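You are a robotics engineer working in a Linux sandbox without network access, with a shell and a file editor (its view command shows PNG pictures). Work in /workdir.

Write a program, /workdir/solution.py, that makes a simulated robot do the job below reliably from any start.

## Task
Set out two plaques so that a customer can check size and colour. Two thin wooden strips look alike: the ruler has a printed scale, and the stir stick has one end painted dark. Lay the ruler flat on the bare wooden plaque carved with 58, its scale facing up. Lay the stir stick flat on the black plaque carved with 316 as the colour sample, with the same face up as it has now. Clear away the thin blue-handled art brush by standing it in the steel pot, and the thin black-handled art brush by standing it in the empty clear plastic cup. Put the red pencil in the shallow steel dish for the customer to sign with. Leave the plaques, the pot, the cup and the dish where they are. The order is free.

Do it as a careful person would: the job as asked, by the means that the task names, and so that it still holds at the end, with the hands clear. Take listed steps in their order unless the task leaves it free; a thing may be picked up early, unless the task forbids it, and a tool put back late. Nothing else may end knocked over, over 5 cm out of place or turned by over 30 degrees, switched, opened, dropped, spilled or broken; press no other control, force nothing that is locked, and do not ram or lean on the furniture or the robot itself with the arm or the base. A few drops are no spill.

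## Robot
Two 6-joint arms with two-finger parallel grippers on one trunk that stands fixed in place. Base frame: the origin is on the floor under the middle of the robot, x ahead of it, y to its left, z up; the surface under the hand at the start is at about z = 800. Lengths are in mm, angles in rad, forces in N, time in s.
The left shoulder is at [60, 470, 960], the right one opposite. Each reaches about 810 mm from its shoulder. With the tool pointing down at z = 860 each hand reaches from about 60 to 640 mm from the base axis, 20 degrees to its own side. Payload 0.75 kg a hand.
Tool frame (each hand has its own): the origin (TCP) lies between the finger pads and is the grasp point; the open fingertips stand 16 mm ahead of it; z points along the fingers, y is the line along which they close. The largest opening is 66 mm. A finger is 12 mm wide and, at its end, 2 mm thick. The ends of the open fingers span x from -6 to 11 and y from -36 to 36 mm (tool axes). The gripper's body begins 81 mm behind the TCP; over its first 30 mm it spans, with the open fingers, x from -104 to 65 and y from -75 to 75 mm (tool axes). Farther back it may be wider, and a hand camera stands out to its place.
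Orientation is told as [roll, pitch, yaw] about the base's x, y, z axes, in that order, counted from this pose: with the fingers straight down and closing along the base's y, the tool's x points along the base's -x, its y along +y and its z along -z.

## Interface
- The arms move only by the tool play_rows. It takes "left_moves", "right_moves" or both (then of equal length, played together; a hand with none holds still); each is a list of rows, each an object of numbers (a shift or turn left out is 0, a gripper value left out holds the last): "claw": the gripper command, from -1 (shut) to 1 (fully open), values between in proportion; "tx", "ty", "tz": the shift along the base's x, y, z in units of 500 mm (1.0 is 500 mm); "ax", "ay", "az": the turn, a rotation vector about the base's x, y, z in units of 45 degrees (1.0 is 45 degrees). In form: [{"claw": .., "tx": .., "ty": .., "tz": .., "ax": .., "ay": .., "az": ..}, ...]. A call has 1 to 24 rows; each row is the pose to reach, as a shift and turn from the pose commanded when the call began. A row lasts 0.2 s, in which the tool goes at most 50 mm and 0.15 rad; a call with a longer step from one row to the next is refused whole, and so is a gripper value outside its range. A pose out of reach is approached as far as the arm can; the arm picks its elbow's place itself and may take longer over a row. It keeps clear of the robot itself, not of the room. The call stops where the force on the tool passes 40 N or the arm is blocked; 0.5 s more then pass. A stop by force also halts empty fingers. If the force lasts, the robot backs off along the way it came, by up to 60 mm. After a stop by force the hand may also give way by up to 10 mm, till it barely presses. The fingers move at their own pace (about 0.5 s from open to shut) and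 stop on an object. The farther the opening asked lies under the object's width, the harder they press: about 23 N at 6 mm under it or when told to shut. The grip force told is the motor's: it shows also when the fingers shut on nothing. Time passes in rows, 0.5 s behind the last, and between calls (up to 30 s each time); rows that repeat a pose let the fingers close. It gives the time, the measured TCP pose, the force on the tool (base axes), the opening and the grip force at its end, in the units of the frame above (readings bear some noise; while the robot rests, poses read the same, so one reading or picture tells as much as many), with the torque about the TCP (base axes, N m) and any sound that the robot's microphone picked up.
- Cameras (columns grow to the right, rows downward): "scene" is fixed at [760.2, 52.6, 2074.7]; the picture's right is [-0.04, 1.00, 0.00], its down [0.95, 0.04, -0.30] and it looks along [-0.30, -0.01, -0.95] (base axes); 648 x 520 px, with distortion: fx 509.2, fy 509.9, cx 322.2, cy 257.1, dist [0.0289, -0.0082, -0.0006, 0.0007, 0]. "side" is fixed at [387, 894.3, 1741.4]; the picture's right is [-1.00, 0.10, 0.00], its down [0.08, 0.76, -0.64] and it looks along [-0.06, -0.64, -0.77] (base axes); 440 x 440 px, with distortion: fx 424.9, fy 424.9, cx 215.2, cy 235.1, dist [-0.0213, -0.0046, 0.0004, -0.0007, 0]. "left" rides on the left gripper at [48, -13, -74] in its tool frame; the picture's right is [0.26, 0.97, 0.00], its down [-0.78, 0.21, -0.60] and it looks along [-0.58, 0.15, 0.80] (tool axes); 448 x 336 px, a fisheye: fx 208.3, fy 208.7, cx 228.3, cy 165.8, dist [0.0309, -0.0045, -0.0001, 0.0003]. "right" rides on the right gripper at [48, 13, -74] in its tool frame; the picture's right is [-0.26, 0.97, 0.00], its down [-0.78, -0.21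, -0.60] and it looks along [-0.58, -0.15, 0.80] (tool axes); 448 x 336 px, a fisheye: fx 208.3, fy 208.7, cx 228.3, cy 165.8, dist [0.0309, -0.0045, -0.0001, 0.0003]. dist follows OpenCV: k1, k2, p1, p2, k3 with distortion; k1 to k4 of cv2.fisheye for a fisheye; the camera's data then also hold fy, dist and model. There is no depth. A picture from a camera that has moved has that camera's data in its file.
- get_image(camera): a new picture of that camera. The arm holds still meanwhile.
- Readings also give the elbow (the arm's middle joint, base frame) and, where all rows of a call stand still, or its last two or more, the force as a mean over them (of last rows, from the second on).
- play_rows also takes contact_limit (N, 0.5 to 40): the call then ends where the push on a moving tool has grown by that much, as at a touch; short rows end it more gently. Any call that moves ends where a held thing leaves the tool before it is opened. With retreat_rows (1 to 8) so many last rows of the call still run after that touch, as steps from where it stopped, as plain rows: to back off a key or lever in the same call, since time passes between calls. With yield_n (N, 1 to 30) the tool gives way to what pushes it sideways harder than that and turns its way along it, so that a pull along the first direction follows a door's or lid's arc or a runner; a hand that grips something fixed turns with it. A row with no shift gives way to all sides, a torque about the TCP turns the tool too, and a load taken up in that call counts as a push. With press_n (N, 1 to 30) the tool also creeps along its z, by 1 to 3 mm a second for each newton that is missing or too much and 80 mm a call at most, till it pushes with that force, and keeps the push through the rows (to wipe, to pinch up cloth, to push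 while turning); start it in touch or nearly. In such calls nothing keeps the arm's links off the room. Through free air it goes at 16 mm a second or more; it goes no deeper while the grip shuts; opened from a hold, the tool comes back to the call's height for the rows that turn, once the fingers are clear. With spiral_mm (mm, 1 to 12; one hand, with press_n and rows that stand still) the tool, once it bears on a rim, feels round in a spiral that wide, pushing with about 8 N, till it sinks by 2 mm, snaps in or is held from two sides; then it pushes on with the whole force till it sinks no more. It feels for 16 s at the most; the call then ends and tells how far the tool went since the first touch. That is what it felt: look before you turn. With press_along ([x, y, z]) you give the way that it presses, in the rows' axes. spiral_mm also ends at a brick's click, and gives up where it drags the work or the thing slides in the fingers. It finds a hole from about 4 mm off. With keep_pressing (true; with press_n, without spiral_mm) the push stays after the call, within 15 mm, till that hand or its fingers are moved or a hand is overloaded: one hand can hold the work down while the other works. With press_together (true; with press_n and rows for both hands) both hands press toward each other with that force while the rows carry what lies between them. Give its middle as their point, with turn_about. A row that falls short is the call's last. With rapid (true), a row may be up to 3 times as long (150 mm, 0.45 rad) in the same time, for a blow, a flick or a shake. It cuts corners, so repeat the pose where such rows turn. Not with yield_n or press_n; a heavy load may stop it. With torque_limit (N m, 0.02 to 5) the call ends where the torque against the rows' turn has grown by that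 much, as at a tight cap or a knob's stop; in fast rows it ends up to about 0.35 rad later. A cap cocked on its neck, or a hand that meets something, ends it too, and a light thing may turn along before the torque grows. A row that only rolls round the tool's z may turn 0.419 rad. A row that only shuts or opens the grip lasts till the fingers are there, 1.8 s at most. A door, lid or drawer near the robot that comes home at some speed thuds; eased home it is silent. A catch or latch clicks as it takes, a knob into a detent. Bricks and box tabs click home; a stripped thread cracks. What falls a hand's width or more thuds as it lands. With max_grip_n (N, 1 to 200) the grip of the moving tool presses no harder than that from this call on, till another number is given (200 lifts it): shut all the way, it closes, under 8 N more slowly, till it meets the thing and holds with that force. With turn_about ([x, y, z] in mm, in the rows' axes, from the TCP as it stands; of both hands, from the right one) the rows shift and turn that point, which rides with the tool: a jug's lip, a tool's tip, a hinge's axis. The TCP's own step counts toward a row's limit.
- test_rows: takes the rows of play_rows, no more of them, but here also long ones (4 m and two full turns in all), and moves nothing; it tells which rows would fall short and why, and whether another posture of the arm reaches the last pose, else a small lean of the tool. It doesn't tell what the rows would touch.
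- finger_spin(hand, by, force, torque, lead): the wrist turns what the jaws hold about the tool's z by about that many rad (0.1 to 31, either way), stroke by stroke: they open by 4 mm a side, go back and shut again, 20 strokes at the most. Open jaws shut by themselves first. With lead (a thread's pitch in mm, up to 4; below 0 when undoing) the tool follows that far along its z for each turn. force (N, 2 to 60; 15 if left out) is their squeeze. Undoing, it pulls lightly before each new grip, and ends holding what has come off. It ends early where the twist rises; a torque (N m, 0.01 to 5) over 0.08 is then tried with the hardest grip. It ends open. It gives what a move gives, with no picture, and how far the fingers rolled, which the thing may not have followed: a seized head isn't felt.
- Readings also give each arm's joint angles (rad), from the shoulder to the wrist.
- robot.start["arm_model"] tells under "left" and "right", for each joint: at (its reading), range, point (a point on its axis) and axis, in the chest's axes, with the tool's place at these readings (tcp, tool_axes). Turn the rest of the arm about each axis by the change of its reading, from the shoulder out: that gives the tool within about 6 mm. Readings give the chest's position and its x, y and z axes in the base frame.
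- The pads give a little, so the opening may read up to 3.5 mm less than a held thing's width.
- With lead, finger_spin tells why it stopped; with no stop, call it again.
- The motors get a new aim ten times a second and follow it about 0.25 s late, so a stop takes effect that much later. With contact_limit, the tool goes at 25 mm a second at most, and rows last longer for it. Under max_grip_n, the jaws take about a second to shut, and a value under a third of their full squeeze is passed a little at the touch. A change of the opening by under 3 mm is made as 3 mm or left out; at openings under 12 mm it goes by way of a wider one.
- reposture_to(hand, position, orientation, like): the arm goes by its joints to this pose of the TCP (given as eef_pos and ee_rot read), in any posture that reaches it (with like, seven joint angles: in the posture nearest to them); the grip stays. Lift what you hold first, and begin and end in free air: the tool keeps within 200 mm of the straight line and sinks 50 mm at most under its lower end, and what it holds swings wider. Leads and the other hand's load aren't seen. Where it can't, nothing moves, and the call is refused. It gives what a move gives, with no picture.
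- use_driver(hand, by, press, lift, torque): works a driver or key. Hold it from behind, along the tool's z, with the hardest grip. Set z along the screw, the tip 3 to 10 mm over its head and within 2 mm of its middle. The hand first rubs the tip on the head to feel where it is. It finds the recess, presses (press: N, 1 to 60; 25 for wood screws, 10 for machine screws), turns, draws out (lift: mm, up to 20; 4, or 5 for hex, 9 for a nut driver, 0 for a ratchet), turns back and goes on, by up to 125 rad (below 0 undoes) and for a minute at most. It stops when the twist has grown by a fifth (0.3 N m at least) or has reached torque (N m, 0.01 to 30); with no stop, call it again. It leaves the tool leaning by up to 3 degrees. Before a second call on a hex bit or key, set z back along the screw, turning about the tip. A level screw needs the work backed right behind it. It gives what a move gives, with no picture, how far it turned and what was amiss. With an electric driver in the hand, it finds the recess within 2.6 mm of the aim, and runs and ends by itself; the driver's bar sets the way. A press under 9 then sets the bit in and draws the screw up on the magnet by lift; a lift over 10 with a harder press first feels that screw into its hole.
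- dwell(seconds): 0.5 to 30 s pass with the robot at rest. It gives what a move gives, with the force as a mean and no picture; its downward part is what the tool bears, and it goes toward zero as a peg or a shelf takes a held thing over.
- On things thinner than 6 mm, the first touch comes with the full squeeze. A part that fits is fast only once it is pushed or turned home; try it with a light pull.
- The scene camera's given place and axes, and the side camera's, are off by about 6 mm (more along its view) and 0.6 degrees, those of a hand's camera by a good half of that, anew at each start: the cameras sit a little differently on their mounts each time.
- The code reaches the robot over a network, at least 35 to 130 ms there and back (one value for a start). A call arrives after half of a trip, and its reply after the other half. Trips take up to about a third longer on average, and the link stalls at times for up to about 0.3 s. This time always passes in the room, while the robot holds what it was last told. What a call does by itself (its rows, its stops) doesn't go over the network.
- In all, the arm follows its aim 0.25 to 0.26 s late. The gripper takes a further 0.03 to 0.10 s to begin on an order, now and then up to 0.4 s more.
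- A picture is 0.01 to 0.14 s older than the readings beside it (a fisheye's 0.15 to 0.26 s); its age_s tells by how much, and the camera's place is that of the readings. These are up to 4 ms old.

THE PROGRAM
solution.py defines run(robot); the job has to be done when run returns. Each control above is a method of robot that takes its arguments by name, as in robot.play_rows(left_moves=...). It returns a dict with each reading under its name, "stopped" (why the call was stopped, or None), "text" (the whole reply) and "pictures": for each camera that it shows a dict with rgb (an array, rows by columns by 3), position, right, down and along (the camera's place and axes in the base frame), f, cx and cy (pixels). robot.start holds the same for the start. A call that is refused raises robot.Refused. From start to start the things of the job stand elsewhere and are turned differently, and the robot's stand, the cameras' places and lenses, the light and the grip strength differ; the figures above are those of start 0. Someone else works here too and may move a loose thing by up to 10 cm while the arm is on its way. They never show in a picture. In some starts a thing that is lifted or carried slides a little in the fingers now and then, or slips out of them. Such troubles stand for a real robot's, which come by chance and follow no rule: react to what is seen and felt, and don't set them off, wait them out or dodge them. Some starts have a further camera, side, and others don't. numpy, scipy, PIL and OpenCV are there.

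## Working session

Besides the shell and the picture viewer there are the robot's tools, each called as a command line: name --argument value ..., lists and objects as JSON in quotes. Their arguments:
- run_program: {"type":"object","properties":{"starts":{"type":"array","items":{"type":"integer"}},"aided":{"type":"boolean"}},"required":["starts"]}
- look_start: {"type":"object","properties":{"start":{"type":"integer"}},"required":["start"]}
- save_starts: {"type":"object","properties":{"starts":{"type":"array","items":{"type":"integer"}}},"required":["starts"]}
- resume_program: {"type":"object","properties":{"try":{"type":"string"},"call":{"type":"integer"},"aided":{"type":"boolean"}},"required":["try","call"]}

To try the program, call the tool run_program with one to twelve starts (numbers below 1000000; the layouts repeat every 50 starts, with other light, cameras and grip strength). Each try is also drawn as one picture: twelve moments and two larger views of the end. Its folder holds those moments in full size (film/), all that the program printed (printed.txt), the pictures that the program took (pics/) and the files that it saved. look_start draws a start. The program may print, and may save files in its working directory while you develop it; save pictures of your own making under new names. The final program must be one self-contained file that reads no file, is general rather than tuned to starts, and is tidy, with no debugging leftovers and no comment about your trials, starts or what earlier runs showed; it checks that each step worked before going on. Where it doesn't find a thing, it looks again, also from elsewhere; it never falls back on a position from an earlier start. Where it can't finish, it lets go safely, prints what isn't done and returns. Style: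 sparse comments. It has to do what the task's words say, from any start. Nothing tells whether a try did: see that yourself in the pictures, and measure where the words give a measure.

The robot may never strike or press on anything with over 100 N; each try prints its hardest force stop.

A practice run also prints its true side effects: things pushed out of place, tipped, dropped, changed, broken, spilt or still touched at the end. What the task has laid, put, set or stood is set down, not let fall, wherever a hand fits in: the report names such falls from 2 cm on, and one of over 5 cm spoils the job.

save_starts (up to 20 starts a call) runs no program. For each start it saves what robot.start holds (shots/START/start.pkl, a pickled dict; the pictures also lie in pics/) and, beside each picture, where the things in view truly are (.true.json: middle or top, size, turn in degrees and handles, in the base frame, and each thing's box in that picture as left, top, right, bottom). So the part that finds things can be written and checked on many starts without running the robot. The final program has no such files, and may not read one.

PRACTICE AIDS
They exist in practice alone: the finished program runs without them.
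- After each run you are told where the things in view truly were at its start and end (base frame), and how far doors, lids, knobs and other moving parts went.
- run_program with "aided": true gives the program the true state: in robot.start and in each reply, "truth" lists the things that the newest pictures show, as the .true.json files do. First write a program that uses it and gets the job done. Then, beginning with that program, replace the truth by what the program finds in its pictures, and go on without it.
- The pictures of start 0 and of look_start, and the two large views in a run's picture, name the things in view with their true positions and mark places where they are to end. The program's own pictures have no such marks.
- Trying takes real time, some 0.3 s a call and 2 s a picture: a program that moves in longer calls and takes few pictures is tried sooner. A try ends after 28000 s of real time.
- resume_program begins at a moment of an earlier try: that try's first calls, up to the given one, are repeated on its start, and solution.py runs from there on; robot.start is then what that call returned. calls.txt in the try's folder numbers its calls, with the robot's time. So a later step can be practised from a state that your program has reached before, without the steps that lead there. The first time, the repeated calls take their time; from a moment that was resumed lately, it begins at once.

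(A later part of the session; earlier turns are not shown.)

```bash
cd /workdir; cat src/b_things.py src/d_world.py
```

```text
# ---------------------------------------------------------------- the things and their outlines

# Colour mixes in which a thing is darker than the table.
WARM, COLD, RED, GREY = np.array([[-0.6, 0, 1], [1, 0, -0.4], [-0.2, 1, 0], [0.25, 0.25, 0.25]])
FLAT = Pose(TABLE * UP, np.eye(3))


class Edges:
    """Points on an outline, with its direction, the way out of the thing and the mix that shows it.

    An edge is a SIDE or an END against the table, a MARK within the thing, FAINT or against ANY ground.
    """

    FIELDS = ("point", "along", "out", "mix", "kind")
    SIDE, END, MARK, FAINT, ANY = range(5)

    def __init__(self, point, along, out, mix, kind=SIDE):
        count = len(point)
        self.point, self.along, self.out, self.mix = (np.broadcast_to(v, (count, 3)) for v in (point, along, out, mix))
        self.kind = np.broadcast_to(kind, count).copy()

    def __getitem__(self, chosen):
        return Edges(*(getattr(self, field)[chosen] for field in self.FIELDS))

    @staticmethod
    def join(parts):
        return Edges(*(np.concatenate([getattr(part, field) for part in parts]) for field in Edges.FIELDS))


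class Thing:
    """Its x is its long axis and its origin is at its foot; seat is its height and tilt where it lies."""

    height = 0
    faint = False

    def __init__(self, name):
        self.name = name
        self.pose = None
        self.seat = FLAT
        self.settled = self.in_place = self.overturned = False

    def seems_overturned(self, view, sees, tool):
        return False


class Slab(Thing):
    jagged = 0

    def __init__(self, name, length, width, height):
        super().__init__(name)
        self.length, self.width, self.height = length, width, height

    def edges(self, view):
        eye, x, y = view.pose.p, self.pose.R[:, 0], self.pose.R[:, 1]
        sides = [(x, y, self.length - 2 * self.jagged, self.width, Edges.SIDE)]
        if not self.jagged:
            sides.append((y, x, self.width, self.length, Edges.END))
        parts = []
        for (along, across, length, width, kind), sign in itertools.product(sides, (-1, 1)):
            middle = self.pose.p + sign * across * width / 2
            if (eye - middle) @ across * sign < 0:
                middle = middle + self.height * self.pose.R[:, 2]
            spots = np.linspace(5 - length / 2, length / 2 - 5, int(length / 6))
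            parts.append(Edges(middle + np.outer(spots, along), along, sign * across, WARM, kind))
        return Edges.join(parts)

    def distance(self, points):
        half = np.array([self.length, self.width, self.height]) / 2
        beyond = np.abs(self.pose.local(points) - half * UP) - half
        return norm(np.maximum(beyond, 0)) + np.minimum(beyond.max(-1), 0)

    def crossing(self, eye, rays):
        eye, rays = self.pose.local(eye), rays @ self.pose.R
        reach = (np.linspace(0, self.height, 3) - eye[2]) / np.minimum(rays[:, 2:], -0.01)
        spots = np.abs(eye[:2] + reach[..., None] * rays[:, None, :2])
        return np.where((spots < np.array([self.length, self.width]) / 2 + 1.5).all(-1), reach, np.inf).min(1)

    def balls(self):
        x, y = combinations(np.linspace(-0.5, 0.5, 21) * (self.length - 4), np.array([-0.5, 0.5]) * (self.width - 4))
        return vectors(x, y, self.height / 2), np.full(len(x), self.height / 2)


class Plaque(Slab):
    """tint: the mix of log colours in which its strip differs from it by more than 1."""

    jagged = 32

    def __init__(self, name, tint):
        super().__init__(name, 399, 130, 19)
        self.tint = np.array(tint)

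    def holds(self, thing):
        corners = self.pose.local(thing.pose.place(thing.balls()[0]))
        return (np.abs(corners[:, :2]) < [self.length / 2 - 8, self.width / 2 - 1]).all()


class Ruler(Slab):
    def seems_overturned(self, view, sees, tool):
        """Whether a close view shows no print, which unlike the wood's grain changes along the strip."""
        end, side = self.length / 2 - 6, self.width / 2 - 4
        x, y = np.meshgrid(np.arange(-end, end, 0.5), np.arange(-side, side, 0.5))
        points = self.pose.place(vectors(x, y, self.height))
        away = norm(points - view.pose.p)
        visible = sees(points.reshape(-1, 3)).reshape(x.shape)
        near = ndimage.binary_erosion(visible & (away < away.min() + 25), np.ones((1, 21)))
        shade = np.log(view.colours(view.project(points))[..., 0] + 10)
        detail = ndimage.gaussian_filter(shade, (2, 1.5)) - ndimage.gaussian_filter(shade, (2, 6))
        return detail[near].std() < 0.013 if near.sum() > 1000 else self.overturned


class Stick(Slab):
    """Its painted end lies toward +x. The faces differ only in the dark flecks along their edges."""

    PAINT_BEGINS = 65
    first_face = 0

    def face(self, pose, view, sees, tool):
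        """1 if the left edge is flecked like the right one, -1 if it is clean, 0 if the view doesn't tell."""
        spots = np.arange(5 - self.length / 2, self.length / 2 - 5, 0.5)
        side, inset, x = np.meshgrid((-1, 1), np.linspace(-3, 3, 25), spots, indexing="ij")
        points = pose.place(vectors(x, side * (self.width / 2 - inset), self.height))
        colours = ndimage.gaussian_filter1d(view.colours(view.project(points)), 6, axis=2)
        shade, painted = colours.mean(-1) + 1, colours[:, -1].mean(0) @ [1, 0, -1] < 16
        dips = (ndimage.grey_closing(shade, (1, 1, 41)) - shade) / shade[:, -1:]
        flecks = np.maximum(dips[:, 9:18].max(1) - dips[:, [1, -2]].max(1), 0)
        edges = points[:, 12]
        visible, away = sees(edges[0]) & sees(edges[1]), norm(edges.mean(0) - view.pose.p)
        in_shadow = np.abs(spots - pose.local(tool.place(FINGERTIP))[0]) < 14
        usable = ndimage.binary_erosion(visible & (away < away.min() + 70), np.ones(9))
        usable &= (spots < self.PAINT_BEGINS - 9) & ~in_shadow
        if usable.sum() < 75 or np.mean((painted == (spots > self.PAINT_BEGINS))[visible]) < 0.85:
            return 0
        right, left = flecks[:, usable].std(1)
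        return 1 if left > max(0.85 * right, 0.03) else -1 if right > max(1.7 * left, 0.02) else 0

    def seems_overturned(self, view, sees, tool):
        end_for_end = self.pose @ Pose([0, 0, 0], rot_z(np.pi))
        face = self.face(self.pose, view, sees, tool) or self.face(end_for_end, view, sees, tool)
        self.first_face = self.first_face or face
        return face != self.first_face if face else self.overturned


class Rod(Thing):
    """profile: (place, radius) pairs; plain: spans of even colour; rings: (place, way out) where one ends."""

    def __init__(self, name, profile, plain, rings):
        super().__init__(name)
        self.spots, self.radii = np.array(profile, float).T
        self.plain, self.rings = plain, rings
        self.length = self.spots[-1] - self.spots[0]
        self.width = self.height = 2 * self.radii.max()

    def radius(self, spot):
        return np.interp(spot, self.spots, self.radii)

    def axis(self, spots):
        return self.pose.place(np.outer(spots, [1, 0, 0]) + UP * self.height / 2)

    def edges(self, view):
        eye, x, parts = view.pose.p, self.pose.R[:, 0], []
        for start, end, mix in self.plain:
            spots = np.linspace(start, end, max(7, int((end - start) / 6)))
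            middle = self.axis(spots)
            across = unit(np.cross(x, middle - eye))
            blur = 1.3 * norm(middle - eye) / view.focal[0]
            radius = (self.radius(spots) ** 4 + blur ** 4) ** 0.25
            for out in (across, -across):
                parts.append(Edges(middle + out * radius[:, None], x, out, mix))
        for spot, sign, mix in self.rings:
            middle = self.axis([spot])[0]
            across = unit(np.cross(x, middle - eye))
            points = middle + (np.outer([-0.35, 0, 0.35], across) + 0.85 * np.cross(x, across)) * self.radius(spot)
            parts.append(Edges(points, across * 0.2, sign * x, mix, Edges.END if spot == self.spots[0] else Edges.MARK))
        return Edges.join(parts)

    def distance(self, points):
        local = self.pose.local(points) - UP * self.height / 2
        spot = np.clip(local[..., 0], self.spots[0], self.spots[-1])
        local[..., 0] -= spot
        return norm(local) - self.radius(spot)

    def crossing(self, eye, rays):
        spots = np.arange(self.spots[0], self.spots[-1], 3.0)
        return first_hit(eye, rays, self.axis(spots), self.radius(spots) + 2)

    def balls(self):
        spots = np.linspace(self.spots[0], self.spots[-1], 21)
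        return vectors(spots, 0, self.height / 2), self.radius(spots)


class Vessel(Thing):
    def __init__(self, name, foot, rim, height, clear=False):
        super().__init__(name)
        self.foot, self.rim, self.height, self.faint = foot, rim, height, clear
        self.length = self.width = 2 * rim

    def edges(self, view):
        parts, kind = [], Edges.FAINT if self.faint else Edges.SIDE
        for radius, height in [(self.rim, self.height)] + [(self.foot, 0)] * self.faint:
            angles = np.linspace(0, 2 * np.pi, int(radius * 1.1), endpoint=False)
            out = np.column_stack([np.cos(angles), np.sin(angles), 0 * angles])
            ring = Edges(self.pose.p + radius * out + height * UP, np.cross(UP, out), out, GREY, kind)
            parts.append(ring[unit(view.pose.p - ring.point)[:, 2] > 0.35])
        return Edges.join(parts)

    def distance(self, points):
        local = np.asarray(points) - self.pose.p
        beside = vectors(norm(local[..., :2]) - self.foot, local[..., 2])
        wall = np.array([self.rim - self.foot, self.height])
        return norm(beside - np.clip(beside @ wall / (wall @ wall), 0, 1)[..., None] * wall)

    def crossing(self, eye, rays):
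        shares = np.linspace(0, 1, 12)
        reach = (TABLE + self.height * shares - eye[2]) / np.minimum(rays[:, 2:], -0.01)
        radial = norm(eye[:2] + reach[..., None] * rays[:, None, :2] - self.pose.p[:2])
        inside = radial < self.foot + (self.rim - self.foot) * shares + 1.5
        return np.where(inside & (reach > 0), reach, np.inf).min(1)

    def holds(self, thing):
        return norm(thing.pose.place(thing.balls()[0])[:, :2] - self.pose.p[:2]).min() < self.foot - 5

    def resting_poses(self, thing):
        """The ways, in its own frame, in which a rod can lean on this vessel's rim."""
        heading, skew, inset = combinations(np.radians(np.arange(0, 360, 2)), np.linspace(-0.6, 0.6, 9), (3, 14, 28))
        foot = rot_z(heading + skew)[..., 0] * (inset - self.foot)[:, None] + 4 * UP
        way = unit(rot_z(heading) @ np.array([self.rim - 4, 0, self.height + 3]) - foot)
        R = rot_z(np.arctan2(way[:, 1], way[:, 0])) @ rot_y(-np.arcsin(way[:, 2]))
        return Pose(foot + R @ np.array([thing.length / 2, 0, -thing.height / 2]), R)


class Border(Thing):
    """An edge of the table, which lies on its +y side."""

    length = 0

    def edges(self, view):
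        spots = np.arange(-self.length / 2, self.length / 2, 9.0)
        edges = Edges(self.pose.place(np.outer(spots, [1, 0, 0])), self.pose.R[:, 0], self.pose.R[:, 1], GREY)
        return edges[np.full(len(spots), self.pose.local(view.pose.p)[1] > 0)]

    def crossing(self, eye, rays):
        reach = (TABLE - eye[2]) / np.minimum(rays[:, 2], -0.01)
        return np.where(self.pose.local(eye + reach[:, None] * rays)[:, 1] < 1.5, reach, np.inf)


def make_things():
    brush = [(-112, 1.1), (-82, 2.2), (-42, 3.2), (-2, 4.0), (23, 4.4), (38, 4.2), (51, 3.3),
             (82.5, 2.8), (90, 3.6), (100, 2.6), (112, 0.9)]
    pencil = [(-88.5, 3.5), (72.5, 3.5), (88.5, 0.6)]

    def art_brush(name, mix):
        return Rod(name, brush, [(-104, 48, mix), (86, 106, WARM)], [(-112, -1, mix), (51, 1, mix), (82.5, -1, WARM)])

    things = [
        Ruler("ruler", 312, 34, 3), Stick("stir stick", 300, 27, 4),
        Plaque("bare plaque", [72, -77.5, 16]), Plaque("black plaque", [-2.6, 2.8, 1.4]),
        art_brush("blue brush", COLD), art_brush("black brush", GREY),
        Rod("pencil", pencil, [(-58, 70, WARM)], [(-64, -1, RED), (72.5, 1, RED)]),
        Vessel("pot", 40, 40, 105), Vessel("cup", 35, 46.5, 85, clear=True), Vessel("dish", 64, 74.5, 41),
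        Border("near edge"), Border("side edge")]
    return {thing.name: thing for thing in things}


def finger_edges(opening):
    """The outline of both fingertips as the hand's camera sees it, in the tool frame."""
    shape = np.array([[15, 15.55, -15], [8.6, 2.75, 16], [8.3, 0.2, 16.3], [-1.16, 0.2, 16.3], [-13.9, 3.6, -20]])
    parts = []
    for sign in (-1, 1):
        corners = (shape + [0, opening / 2, 0]) * [1, sign, 1]
        for start, end, count, out in ((0, 1, 8, [1, sign, 0.5]), (2, 3, 4, [0, -sign, 0]), (3, 4, 8, [0, -sign, 0])):
            a, b = corners[start], corners[end]
            points = a + np.outer(np.linspace(0.15, 0.85, count), b - a)
            parts.append(Edges(points, unit(b - a), unit(np.array(out, float)), GREY))
    return Edges.join(parts)


def finger_mask(view, tool, opening):
    """Pixels that the fingers may cover."""
    mask = np.zeros(view.rgb.shape[:2], np.uint8)
    for sign in (-1, 1):
        hull = np.array([[8.6, 0, 16.3], [-1.2, 0, 16.3], [8.6, 3, 16], [15, 16, -15], [21, 28, -32], [27, 45, -45],
                         [24, 60, -70], [-14, 3, -20], [-26, 5, -55], [-30, 5, -80], [20, 0, -50], [0, 50, -90]])
        pixels = view.project(tool.place((hull + [0, opening / 2, 0]) * [1, sign, 1]))
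        cv2.fillConvexPoly(mask, cv2.convexHull(pixels.round().astype(np.int32)), 1)
    return cv2.dilate(mask, np.ones((9, 9), np.uint8)) > 0


# ---------------------------------------------------------------- what is known, refined by every picture

def spread(shift_mm, turn_degrees):
    return np.r_[np.broadcast_to(shift_mm, 3), np.radians(np.broadcast_to(turn_degrees, 3))]


@dataclasses.dataclass
class Match:
    """How much of an outline was found in a picture, and how much of it should have been in view."""

    found: float = 0.0
    expected: float = 0.0

    @property
    def share(self):
        return self.found / max(self.expected, 1e-9)

    def confirms(self, share, least):
        return self.expected >= least and self.share >= share

    def refutes(self, share, least):
        return self.expected >= least and self.share < share


class World:
    """A Kalman filter over the things' poses, the cameras' mounts and the errors of the arms' readings."""

    ARM = np.r_[np.radians([1.3, 0.4, 0.4, 4.0, 2.4, 2.8]), 7, 7, 3]
    DRIFT = spread(1.6, 0.35)
    IN_HAND = spread([2.0, 0.25, 1.0], [2.5, 1.2, 0.4])
    CREEP = spread([1.5, 0.05, 0.5], [0.5, 0.7, 0.1])
    SLIDE = spread([9, 0.05, 1.5], [1, 10, 0.1])
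    FOUND = np.array([5.0, 5.0, 0.03])
    UNSTEADY = np.array([0.3, 0.3, 0.001])

    def __init__(self, mounts):
        self.things = make_things()
        self.mounts = mounts
        self.readings, self.openings, self.grips = {}, {}, {}
        self.held = dict.fromkeys(SIDE)
< truncated lines 328-384 >
...(1, x, y), -heights, bounds=bounds).x
        return Pose((TABLE + z) * UP, rot_y(-np.arctan(along)) @ rot_x(np.arctan(across)))

    def take(self, hand, thing):
        """The jaws centre what they grip, and turn it into line."""
        grip = self.tool(hand).inverse() @ thing.pose
        R = rot_z(-np.arctan(grip.R[1, 0] / grip.R[0, 0])) @ grip.R
        self.held[hand], self.grips[hand] = thing, Pose([grip.p[0], -R[1, 2] * thing.height / 2, grip.p[2]], R)
        self.reset((hand, "grip"), 0, self.IN_HAND)

    def grip(self, hand):
        """The held thing's pose in the tool frame."""
        slide = self.x[self.at[hand, "grip"]]
        return Pose(slide[:3], rot(slide[3:])) @ self.grips[hand]

    def swing(self, hand):
        """How far the held thing has turned between the fingers since it was taken."""
        return abs(self.x[self.at[hand, "grip"]][4])

    def error_rows(self, hand, joints):
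        """How the true tool lies off the read one, as a twist that is linear in the state."""
        tools = tool_at(hand, joints + 1e-5 * np.eye(7, 6))
        turns = np.column_stack([tools[6].twist_to(tools[joint]) for joint in range(6)]) * 1e5
        rows = np.zeros((6, len(self.x)))
        rows[:, self.at[hand, "arm"]] = np.hstack([turns, np.eye(6, 3)])
        rows[:, self.at[hand, "drift"]] = np.eye(6)
        return rows

    def joints(self, hand):
        return joints_for(hand, self.readings[hand])

    def tool(self, hand):
        return self.readings[hand].twisted(self.error_rows(hand, self.joints(hand)) @ self.x)

    def reading_for(self, hand, tool):
        """The joint angles that are read when the tool truly has this pose."""
        joints = joints_for(hand, tool)
        for _ in range(3):
            joints = joints_for(hand, tool.twisted(-self.error_rows(hand, joints) @ self.x))
        return joints

    def footing(self, hand):
        """How far the arm's foot stands from where its readings put it."""
        return self.x[self.at[hand, "arm"]][6:]

    def known(self):
        return [thing for thing in self.things.values() if thing.pose]

    def lying(self):
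        return [thing for thing in self.known() if not thing.settled and thing not in self.held.values()]

    def refresh(self):
        for thing in self.lying():
            x, y, yaw = self.x[self.at[thing.name]]
            thing.pose = Pose([x, y, 0], rot_z(yaw)) @ thing.seat
        for hand, thing in self.held.items():
            if thing:
                thing.pose = self.tool(hand) @ self.grip(hand)

    def moved(self, hand, reading):
        """Part of a reading's error changes with the posture, so what was learnt of it fades along the way."""
        if hand in self.readings:
            twist = self.readings[hand].twist_to(reading)
            keep = np.exp(-norm(twist[:3]) / 500 - norm(twist[3:]) / 2.5)
            part = self.at[hand, "drift"]
            self.x[part] *= keep
            self.P[part, :] *= keep
            self.P[:, part] *= keep
            self.loosen((hand, "drift"), self.DRIFT * np.sqrt(1 - keep ** 2))
        self.readings[hand] = reading
        self.refresh()

    def arm(self, hand):
        return arm_balls(hand, joints_for(hand, self.tool(hand)), self.openings[hand])

    def true_view(self, camera, view):
        if camera in SIDE:
            return view.at(self.tool(camera) @ self.mounts[camera].twisted(self.x[self.at[camera, "mount"]]))
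        return view.at(view.pose.twisted(self.x[self.at[camera]]))

    def sight(self, camera, view):
        """A test that tells which points the camera sees past the arms."""
        arms = [self.arm(hand) for hand in SIDE if hand != camera]
        covered = finger_mask(view, self.tool(camera), self.openings[camera]) if camera in SIDE else None

        def sees(points):
            pixels, offsets = view.project(points), points - view.pose.p
            seen = view.shows(pixels)
            if covered is not None:
                column, row = np.where(seen[:, None], pixels, 0).astype(int).T
                seen &= ~covered[row, column]
            for middles, radii in arms:
                seen &= first_hit(view.pose.p, unit(offsets), middles, radii + 4) > norm(offsets) + 15
            return seen
        return sees

    def standing_out(self, view, thing, edges):
        """The edge points that nothing hides and that stand out from what lies behind them."""
        offsets = edges.point + 3 * edges.out - view.pose.p
        rays = unit(offsets)
        met = np.min([np.where(rays[:, 2] < -0.15, np.inf, 1e6)] + [
            neighbour.crossing(view.pose.p, rays) for neighbour in self.known() if neighbour is not thing], 0)
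        plain = np.isinf(met) | (edges.kind == Edges.MARK) | isinstance(thing, Vessel)
        if thing in self.held.values() or thing.seat.p[2] > TABLE + 1:
            edges.kind[~plain] = Edges.ANY
            plain[:] = True
        return edges[plain & (met > norm(offsets) - 3)]

    def expected(self, camera, view, things):
        """The edge points that the picture should show, and whose they are."""
        sees, parts, owners = self.sight(camera, view), [], []
        for thing in things:
            if not thing.settled and not (thing in self.held.values() and thing is not self.held.get(camera)):
                edges = thing.edges(view)
                parts.append(self.standing_out(view, thing, edges[sees(edges.point)]))
                owners += [thing.name] * len(parts[-1].point)
        if camera in self.aligned and not self.held[camera] and self.openings[camera] > 15:
            tool, tips = self.tool(camera), finger_edges(self.openings[camera])
            parts.append(Edges(tool.place(tips.point), tips.along @ tool.R.T, tips.out @ tool.R.T, tips.mix))
            owners += ["fingers"] * len(tips.point)
        return (Edges.join(parts), np.array(owners)) if owners else (None, None)

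    def edge_search(self, camera, view, things):
        """For every expected edge point its pixel, its normal and how it shifts along that with the state."""
        edges, owners = self.expected(camera, view, things)
        if edges is None:
            return None
        pixels = view.project(edges.point)
        slopes = np.stack([view.project(edges.point + 0.1 * axis) - pixels for axis in np.eye(3)], -1) * 10
        along = np.einsum("nij,nj->ni", slopes, edges.along)
        normal = unit(along[:, ::-1] * [1, -1])
        normal *= np.sign(dots(np.einsum("nij,nj->ni", slopes, edges.out), normal))[:, None]
        pull = np.einsum("ni,nij->nj", normal, slopes)

        def twist_rows(centre, axes=np.eye(3)):
            return np.hstack([pull @ axes, np.cross(edges.point - centre, pull) @ axes])

        J = np.zeros((len(pixels), len(self.x)))
        J[:, self.at["fringe"]] = ((edges.kind <= Edges.END) & (owners != "fingers"))[:, None]
        for thing in self.lying():
            J[:, self.at[thing.name]] = twist_rows(thing.pose.p)[:, [0, 1, 5]] * (owners == thing.name)[:, None]
        if camera in SIDE:
            tool, held = self.tool(camera), owners == getattr(self.held[camera], "name", "")
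            fixed = ~held & (owners != "fingers")
            J -= (twist_rows(tool.p) * fixed[:, None]) @ self.error_rows(camera, self.joints(camera))
            J[:, self.at[camera, "grip"]] = twist_rows(tool.p, tool.R) * held[:, None]
            J[:, self.at[camera, "mount"]] = -twist_rows(view.pose.p, tool.R)
        else:
            J[:, self.at[camera]] = -twist_rows(view.pose.p)
        pixels = pixels + normal * (J[:, self.at["fringe"]] @ self.x[self.at["fringe"]])[:, None]
        return EdgeSearch(view, edges, owners, pixels, normal, along, J, norm(pull))

    def align(self, hand, view):
        """Fits the camera's mount to the fingertips alone; it stays in doubt until their whole outline is found."""
        doubt = self.P.copy()
        self.aligned.add(hand)
        if not self.fit(hand, view, [])["fingers"].confirms(0.9, 10):
            self.aligned.remove(hand)
            self.P = doubt

    def look(self, camera, view):
        """Learns from a picture. A held thing counts as having slid only if that fits the picture clearly better."""
        thing = self.held.get(camera)
        if not thing:
            if camera in SIDE and camera not in self.aligned:
                self.align(camera, view)
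            return self.fit(camera, view, self.known())
        before, outcomes = self.state(), []
        for sigma in (self.CREEP, self.SLIDE):
            self.restore(before)
            self.loosen((camera, "grip"), sigma)
            outcomes.append((self.fit(camera, view, self.known()), self.state()))
        steady, slid = (seen[thing.name] for seen, _ in outcomes)
        seen, state = outcomes[int(slid.confirms(max(0.85, steady.share + 0.08), 6))]
        self.restore(state)
        return seen

    def look_at(self, hand, view, thing):
        """Like look, with an eye on one thing. Where its sides fit and its ends don't, a wider search may do better."""
        before, outcomes = self.state(), []
        for doubt in (2, 10):
            self.restore(before)
            self.loosen(thing.name, [doubt, doubt, 0.005])
            seen = self.look(hand, view)
            outcomes.append((seen[thing.name, "ends"].found, seen, self.state()))
            if not (seen[thing.name].confirms(0.7, 8) and seen[thing.name, "ends"].refutes(0.65, 5)):
                break
        _, seen, state = outcomes[-1 if outcomes[-1][0] > outcomes[0][0] + 1 else 0]
        self.restore(state)
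        return seen

    def fit(self, camera, view, things):
        """Fits the state to a picture. Gives, for each thing in view, how much of its outline was there."""
        self.reset("fringe", 0, [0.25])
        for thing in self.lying():
            self.loosen(thing.name, self.UNSTEADY)
        before, doubt, P = self.x.copy(), self.P, self.P
        inverse = np.linalg.inv(self.P)
        for step, reach in enumerate((None, None, 5, 3, 2, 2)):
            search = self.edge_search(camera, self.true_view(camera, view), things)
            if search is None:
                self.x = before
                self.refresh()
                return collections.defaultdict(Match)
            if reach is None:
                self.x = self.x + search.best_shift(doubt / 9 ** step, self.rng)
            else:
                offset, firm = search.nearest_edges(reach)
                change = np.zeros_like(self.x)
                for _ in range(5):
                    agree = firm / (1 + ((offset - search.J @ change) / (search.noise * reach / 2)) ** 2) ** 2
                    weight = agree * search.weight / search.noise ** 2
                    P = np.linalg.inv(inverse + search.J.T @ (weight[:, None] * search.J))
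                    change = P @ (search.J.T @ (weight * offset) + inverse @ (before - self.x))
                self.x = self.x + change
            self.refresh()
        self.P = (P + P.T) / 2
        there = firm * (np.abs(offset - search.J @ change) < np.where(search.across, 2.5, 1.6) * search.noise)
        parts = {}
        for name in set(search.owners):
            parts[name] = search.owners == name
            parts[name, "ends"], parts[name, "sides"] = parts[name] & search.across, parts[name] & ~search.across
        return collections.defaultdict(Match, {key: Match(there[part] @ search.weight[part], search.weight[part].sum())
                                               for key, part in parts.items()})


class EdgeSearch:
    """Looks for the picture's edges across the expected ones."""

    def __init__(self, view, edges, owners, pixels, normal, along, J, scale):
        self.view, self.edges, self.owners = view, edges, owners
        self.pixels, self.normal, self.along, self.J = pixels, normal, along, J
        self.across = (edges.kind == Edges.END) | (edges.kind == Edges.MARK)
        self.weight = np.where(self.across, 1, np.clip(1.3 * norm(along), 0.02, 1))
        self.noise = np.hypot(np.where(edges.kind >= Edges.FAINT, 0.9, 0.6), 0.25 * scale)

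    def strengths(self, reach):
        """Edge strength every half pixel across the outline; 1 is just clear of the picture's grain."""
        offsets = np.arange(-reach - 2, reach + 2.1, 0.5)
        sideways = self.along * np.minimum(2, 2 / np.maximum(norm(self.along)[:, None], 1e-6))
        pixels = self.pixels[:, None] + offsets[:, None] * self.normal[:, None]
        colours = sum(self.view.colours(pixels + k * sideways[:, None]) for k in (-1, -0.5, 0, 0.5, 1)) / 5
        slopes = 2 * ndimage.gaussian_filter1d(colours, 1.6, order=1, axis=1)
        slope, kind = dots(slopes, self.edges.mix[:, None]), self.edges.kind[:, None]
        return offsets, np.select(
            [kind == Edges.SIDE, kind == Edges.END, kind == Edges.MARK, kind == Edges.FAINT],
            [slope / 2.5, slope / 4, np.maximum(slope / 4, norm(slopes) / 16), np.abs(slope) / 0.8], norm(slopes) / 5)

    def best_shift(self, doubt, rng):
        """A random search along the most doubtful ways of the state, for when the outlines may be far off."""
        root, shares = np.linalg.cholesky(doubt), self.weight / self.weight.sum()
        _, sizes, ways = np.linalg.svd(np.sqrt(shares)[:, None] * self.J @ root, full_matrices=False)
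        if sizes[0] < 0.8:
            return 0
        modes = root @ ways[:min(9, (sizes > 0.25).sum())].T
        effect = self.J @ modes
        blur = max(1.0, sizes[0] / 2.5)
        offsets, strength = self.strengths(int(min(45, 4 * sizes[0] + 4)))
        strength = np.clip(strength / 2.5 - 0.2, 0, 1)
        mean, scatter, rows = np.zeros(modes.shape[1]), np.eye(modes.shape[1]), np.arange(len(effect))
        for width in np.geomspace(blur, 0.7, 8):
            wide = ndimage.gaussian_filter1d(ndimage.maximum_filter1d(strength, int(width) * 2 + 1), 1.5 * width)
            tries = mean + rng.standard_normal((1500, len(mean))) @ np.linalg.cholesky(scatter).T
            index = np.clip(((tries @ effect.T - offsets[0]) * 2 + 0.5).astype(int), 0, len(offsets) - 1)
            score = wide[rows, index] @ self.weight - 0.5 * dots(tries, tries)
            best = tries[np.argsort(-score)[:80]]
            mean, scatter = best.mean(0), 1.2 * np.atleast_2d(np.cov(best.T)) + 1e-6 * np.eye(len(mean))
        return modes @ mean

    def nearest_edges(self, reach):
        offsets, strength = self.strengths(reach)
        left, middle, right = strength[:, 2:-4], strength[:, 3:-3], strength[:, 4:-2]
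        peak = (middle >= left) & (middle > right) & (middle > 1)
        pick = (peak * np.sqrt(np.abs(middle)) * np.exp(-0.5 * (offsets[3:-3] / reach) ** 2)).argmax(1)
        a, b, c = (values[np.arange(len(pick)), pick] for values in (left, middle, right))
        fine = np.clip((a - c) / np.minimum(2 * (a - 2 * b + c), -1e-6), -0.5, 0.5)
        return offsets[3:-3][pick] + fine / 2, peak.any(1).astype(float)
```

```bash
cd /workdir; cat dev/ev2.py dev/rep.py dev/caselib.py dev/dropexp.py dev/build.py; ls /tmp/cases | wc -l; ls /tmp/found*
```

```text
from caselib import *
import os,hashlib
part=int(sys.argv[1]); pat=sys.argv[2]; mode=sys.argv[3]; R=[]
CF=f'/tmp/found{part}.pkl'; CACHE=pickle.load(open(CF,'rb')) if os.path.exists(CF) else {}
_lt=TopView.long_things
def lt(s,things,shown):
    if KEY not in CACHE: CACHE[KEY]=_lt(s,things,shown)
    return CACHE[KEY]
TopView.long_things=lt
_so=World.standing_out
def so(w,view,thing,edges):
    k0=edges.kind.copy(); out=_so(w,view,thing,edges)
    ch=out.kind==Edges.ANY
    if mode=='none': return out[~ch]
    if mode=='any': return out
    mix={'grey':-GREY,'red':np.array([-1,0,0]),'tint':np.array([-3,3,-.7]),'tint2':np.array([-1.6,1.2,-.3])}[mode]
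    if thing.name!='ruler': mix=-GREY
    out.mix=np.where(ch[:,None],mix,out.mix); out.kind[ch]=np.where(np.abs(out.out[ch]@thing.pose.R[:,0])>.7,Edges.END,Edges.SIDE); return out
if mode!='src': World.standing_out=so
for f in sorted(glob.glob(f'/tmp/cases/{pat}*'))[part::2]:
    KEY=f; now,e,t0,pl0,true=case(f); tt=pickle.load(open(f,'rb'))['true']
    job=Job.__new__(Job); w=job.world=World({}); job.things=w.things; job.planner=Planner(w)
    job.targets={w.things[n]:w.things[g] for n,g in TARGETS.items()}
    for h in SIDE: w.moved(h,PARKED[h]); w.openings[h]=66
    w.reset('scene',0,spread(.3,.01)); t,pl=w.things[t0.name],w.things[pl0.name]
    w.put(pl,[*pl0.pose.p[:2],pl0.pose.yaw]); w.reset(pl.name,[*pl0.pose.p[:2],pl0.pose.yaw],[.6,.6,.006]); w.put(t,[*t0.pose.p[:2],t0.pose.yaw])
    job.records={}; job.handled=set(); job.top=TopView(now); job.remember(t,e); job.handled.add(t)
    t.pose=Pose(t.pose.p,true.R)
    there=job.trace_strip(t,now)
    d=t.pose and np.r_[true.local(t.pose.p)[:2],(np.degrees(t.pose.yaw)-tt['yaw']+90)%180-90]
    R.append((f.split('/')[-1][:-4],round(CACHE[f][t.name][0],2),t.name,f.split('_')[1],d,there))
pickle.dump(R,open(f'/tmp/R{part}.pkl','wb')); pickle.dump(CACHE,open(CF,'wb'))
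from setlib import *
R=sum((pickle.load(open(f'/tmp/R{p}.pkl','rb')) for p in (0,1)),[]); R.sort(key=lambda r:r[:2]); report(R)
bad=[r for r in R if r[4] is None or (np.abs(r[4])>[15,4,2]).any() or r[5]!=(r[3]=='on')]
for r in bad[:int(sys.argv[1]) if len(sys.argv)>1 else 25]: print(*r)
import pickle,glob,sys,time
from sol import *
np.set_printoptions(linewidth=220,suppress=True,precision=1)
def case(f):
    d=pickle.load(open(f,'rb')); T=make_things()
    def V(p):
        v=View.__new__(View); v.__dict__.update(p); v.rgb=p['rgb'].astype(np.float32); v.pose=Pose(*d['cam']); v.fisheye=False; return v
    t,pl=T[d['name']],T[d['target']]; t.pose=Pose(*d['first']); pl.pose=Pose(*d['plaque'])
    tt=d['true']; true=Pose([*tt['centre'][:2],tt['centre'][2]-t.height/2],rot_z(np.radians(tt['yaw'])))
    return V(d['now']),V(d['earlier']),t,pl,true


# ======== development tracing
import pickle, time, traceback
np.set_printoptions(linewidth=250, suppress=True, precision=1)
_LOG, _CALLS, _STATE = [], [], {}
_TN = {'pot': 'brush pot', 'cup': 'mixing cup', 'dish': 'steel parts dish', 'blue brush': 'art brush', 'black brush': 'art brush'}
def _log(*a): _LOG.append(f"[{len(_CALLS)}] " + ' '.join(map(str, a)))
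class _Proxy:
    def __init__(s, r): s._r = r; s.start = r.start; s.Refused = r.Refused
    def __getattr__(s, n):
        def f(**k):
            r = getattr(s._r, n)(**k); _CALLS.append((n, k, r)); _STATE['r'] = r
            if n == 'play_rows':
                _STATE['move'] = r
                for l in r['text'].split('\n'):
                    if 'reach' in l or not l.startswith(('clock', 'left', 'right', 'chest', 'truth', 'taken', 'stops so far')) and l.strip(): _log('TEXT', l[:300])
                if 'press_n' in k:
                    h = 'left' if 'left_moves' in k else 'right'; _log(' press', r[h + '_eef_pos'], r[h + '_force'], r[h + '_opening'], r['clock'])
            return r
        return f
def _truth(t):
    T = [x for x in _STATE.get('r', {}).get('truth', []) if x['name'] == _TN.get(t.name, t.name)]
    return min(T, key=lambda x: norm(np.array(x['centre']) - t.pose.p), default=None)
def _wrap(cls, name, after=None, before=None):
    old = getattr(cls, name)
    def new(s, *a, **k):
        if before: before(s, *a, **k)
        r = old(s, *a, **k)
        if after: after(s, r, *a, **k)
        return r
    setattr(cls, name, new)
def _b_look(w, cam, v, *a, **k): _STATE['tool'] = {h: w.tool(h) for h in SIDE}
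def _a_look(w, r, cam, v, *a, **k):
    o = ''
    for h in SIDE:
        if h == cam:
            d = _STATE['tool'][h].twist_to(w.tool(h)); o += f" d{h[0]} {d[:3]}{np.degrees(d[3:])}"
        t = w.held[h]
        if t and h == cam:
            g = w.x[w.at[h, 'grip']]; o += f" grip {g[:3]}{np.degrees(g[3:])}"; x = _truth(t)
            if x: o += f" est-true {t.pose.place([0, 0, t.height / 2]) - x['centre']} tilt {np.degrees(np.arcsin(t.pose.R[2, 0])):.0f}/{x['tilt']} yaw {np.degrees(np.arctan2(t.pose.R[1, 0], t.pose.R[0, 0])):.0f}/{x['yaw']}"
    _log('look', cam, ' '.join(f"{(n if isinstance(n, str) else 'e').replace(' ', '')[:7]}:{x.found:.0f}/{x.expected:.0f}" for n, x in sorted(r.items(), key=lambda i: i[0] if isinstance(i[0], str) else i[0][0] + 'e') if x.expected and n[1] != 'sides'), o)
    if 'search' in _STATE and r:
        s, (off, firm) = _STATE['search']; im = cv2.resize(v.rgb.astype(np.uint8), None, fx=2, fy=2, interpolation=cv2.INTER_CUBIC)
        for u, a in zip(s.pixels, firm * (np.abs(off) < 1.6 * s.noise)): cv2.circle(im, tuple(((u + .5) * 2 - .5).round().astype(int).tolist()), 1, (0, 255, 0) if a > .3 else (255, 0, 0), -1)
        _STATE.setdefault('ims', {})[len(_CALLS)] = cv2.imencode('.jpg', im[..., ::-1])[1]
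_wrap(World, 'look', _a_look, _b_look)
_wrap(World, 'align', lambda w, r, h, v: _log('ALIGN', h, h in w.aligned, w.x[w.at[h, 'mount']][:3]))
_wrap(EdgeSearch, 'nearest_edges', lambda s, r, *a: _STATE.update(search=(s, r)))
def _a_follow(a, r, poses, *x, **k):
    d = poses[-1].twist_to(a.tool); m = _STATE['move']
    _log(' move', a.hand[0], 'P' if k.get('push') else '', poses[-1].p.round(), 'err', d[:3], np.degrees(d[3:]), 'F', m[a.hand + '_force'], 'o', a.opening, 't', m['clock'])
_wrap(Arm, 'follow', _a_follow)
_wrap(Arm, 'touch', lambda a, r, p: _log(' touched', p.twist_to(a.tool)[:3]))
_wrap(Arm, 'set_opening', lambda a, r, o, *x, **k: _log(' jaws', o, '->', a.opening, _STATE['move'][a.hand + '_grip_force'], a.tool.p, _STATE['move']['text'][-90:].replace('\n', ' ') if 'ound' in _STATE['move']['text'] else ''))
def _show(p):
    g = p.grasp
    return f"{p.thing.name}>{p.target.name} {p.hand} cost {p.cost:.0f} spot {g.place(FINGERTIP)[0]:.0f} pitch {np.degrees(np.arcsin(g.R[0, 2])):.0f} lean {g.R[1, 2]:.2f} flip {int(g.R[0, 0] > 0)} goal {p.goal and p.goal.p} {p.means}"
_wrap(Job, 'pick', before=lambda j, p, *a: _log('PICK', _show(p)))
_wrap(Job, 'deliver', before=lambda j, p: _log('DELIVER', _show(p)))
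_wrap(Job, 'drag', before=lambda j, p: _log('DRAG', _show(p), p.entry))
_wrap(Ruler, 'seems_overturned', lambda t, r, *a: _log('RULER OVERTURNED', r))
_wrap(Stick, 'face', lambda t, r, *a: _log('FLECKED', r, 'true tilt', (_truth(t) or {}).get('tilt')))
_wrap(TopView, 'long_things', lambda t, r, *a: r and _log('FOUND', {k: np.round(v, 2).tolist() for k, v in r.items()}))
_wrap(TopView, 'vessel', lambda t, r, v, *a: _log('FOUND', v.name, np.round(r, 2).tolist()))
_wrap(View, 'changes', lambda v, r, e, p: p.shape[1] < 100 and _STATE.setdefault('shares', []).append(f"{r.mean(-1).max():.2f}"))
_wrap(World, 'seat', lambda w, r, t, p: _log('SEAT', t.name, r.p[2].round(1), np.degrees(turn_of(r.R))))
def _a_survey(j, r, *a, **k):
    o = []
    for t in j.things.values():
        x = t.pose and _truth(t)
        if x: o.append(f"{t.name[:7]}{'*' * t.settled} {(t.pose.p[:2] - x['centre'][:2]).round()}")
        elif not t.pose: o.append(t.name + ' LOST')
    _log('SURVEY', ' '.join(o), 'shares', *_STATE.pop('shares', []))
_wrap(Job, 'survey', _a_survey)
_init = Setback.__init__
def _sb(s, *a): _init(s, *a); _log('SETBACK', *a)
Setback.__init__ = _sb
_run = run
def run(robot):
    t0 = time.process_time()
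    try:
        _run(_Proxy(robot))
    except Exception:
        _log(traceback.format_exc()); print(traceback.format_exc())
    finally:
        _log('cpu', time.process_time() - t0)
        open('log.txt', 'w').write('\n'.join(_LOG) + '\n')
        pickle.dump((robot.start, _CALLS, _STATE.get('ims')), open('calls.pkl', 'wb'))

# experiment: each strip is let fall twice over its plaque, somewhat askew
_cd = Job.check_delivery
_RNG = np.random.default_rng(int(time.time() * 1000) % 100000)
def _drop(j, hand, target):
    _cd(j, hand, target)
    t, arm = j.world.held[hand], j.arms[hand]
    if isinstance(target, Slab) and _STATE.get(t.name, 0) < 2:
        _STATE[t.name] = _STATE.get(t.name, 0) + 1
        across = target.pose.R[:, 1] * np.sign(target.pose.R[0, 1])
        arm.slide(arm.tool.twisted(np.r_[-across * _RNG.uniform(0, 35), 0, 0, _RNG.uniform(-0.12, 0.12)]))
        j.world.held[hand] = None
        arm.set_opening(t.width + 10)
        raise Setback('EXPERIMENT drop ' + t.name)
Job.check_delivery = _drop
import glob,sys
def text(upto='z',extra=None):
    s=''.join(open(f).read() for f in sorted(glob.glob('/workdir/src/*.py')) if f.split('/')[-1][0]<=upto)
    return s+(open(extra).read() if extra else '')
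if __name__=='__main__':
    s=text('z',sys.argv[1] if len(sys.argv)>1 else None).rstrip()+'\n'
    open('/workdir/solution.py','w').write(s); open('/workdir/dev/sol.py','w').write(text())
584
/tmp/found0.pkl
/tmp/found1.pkl
```

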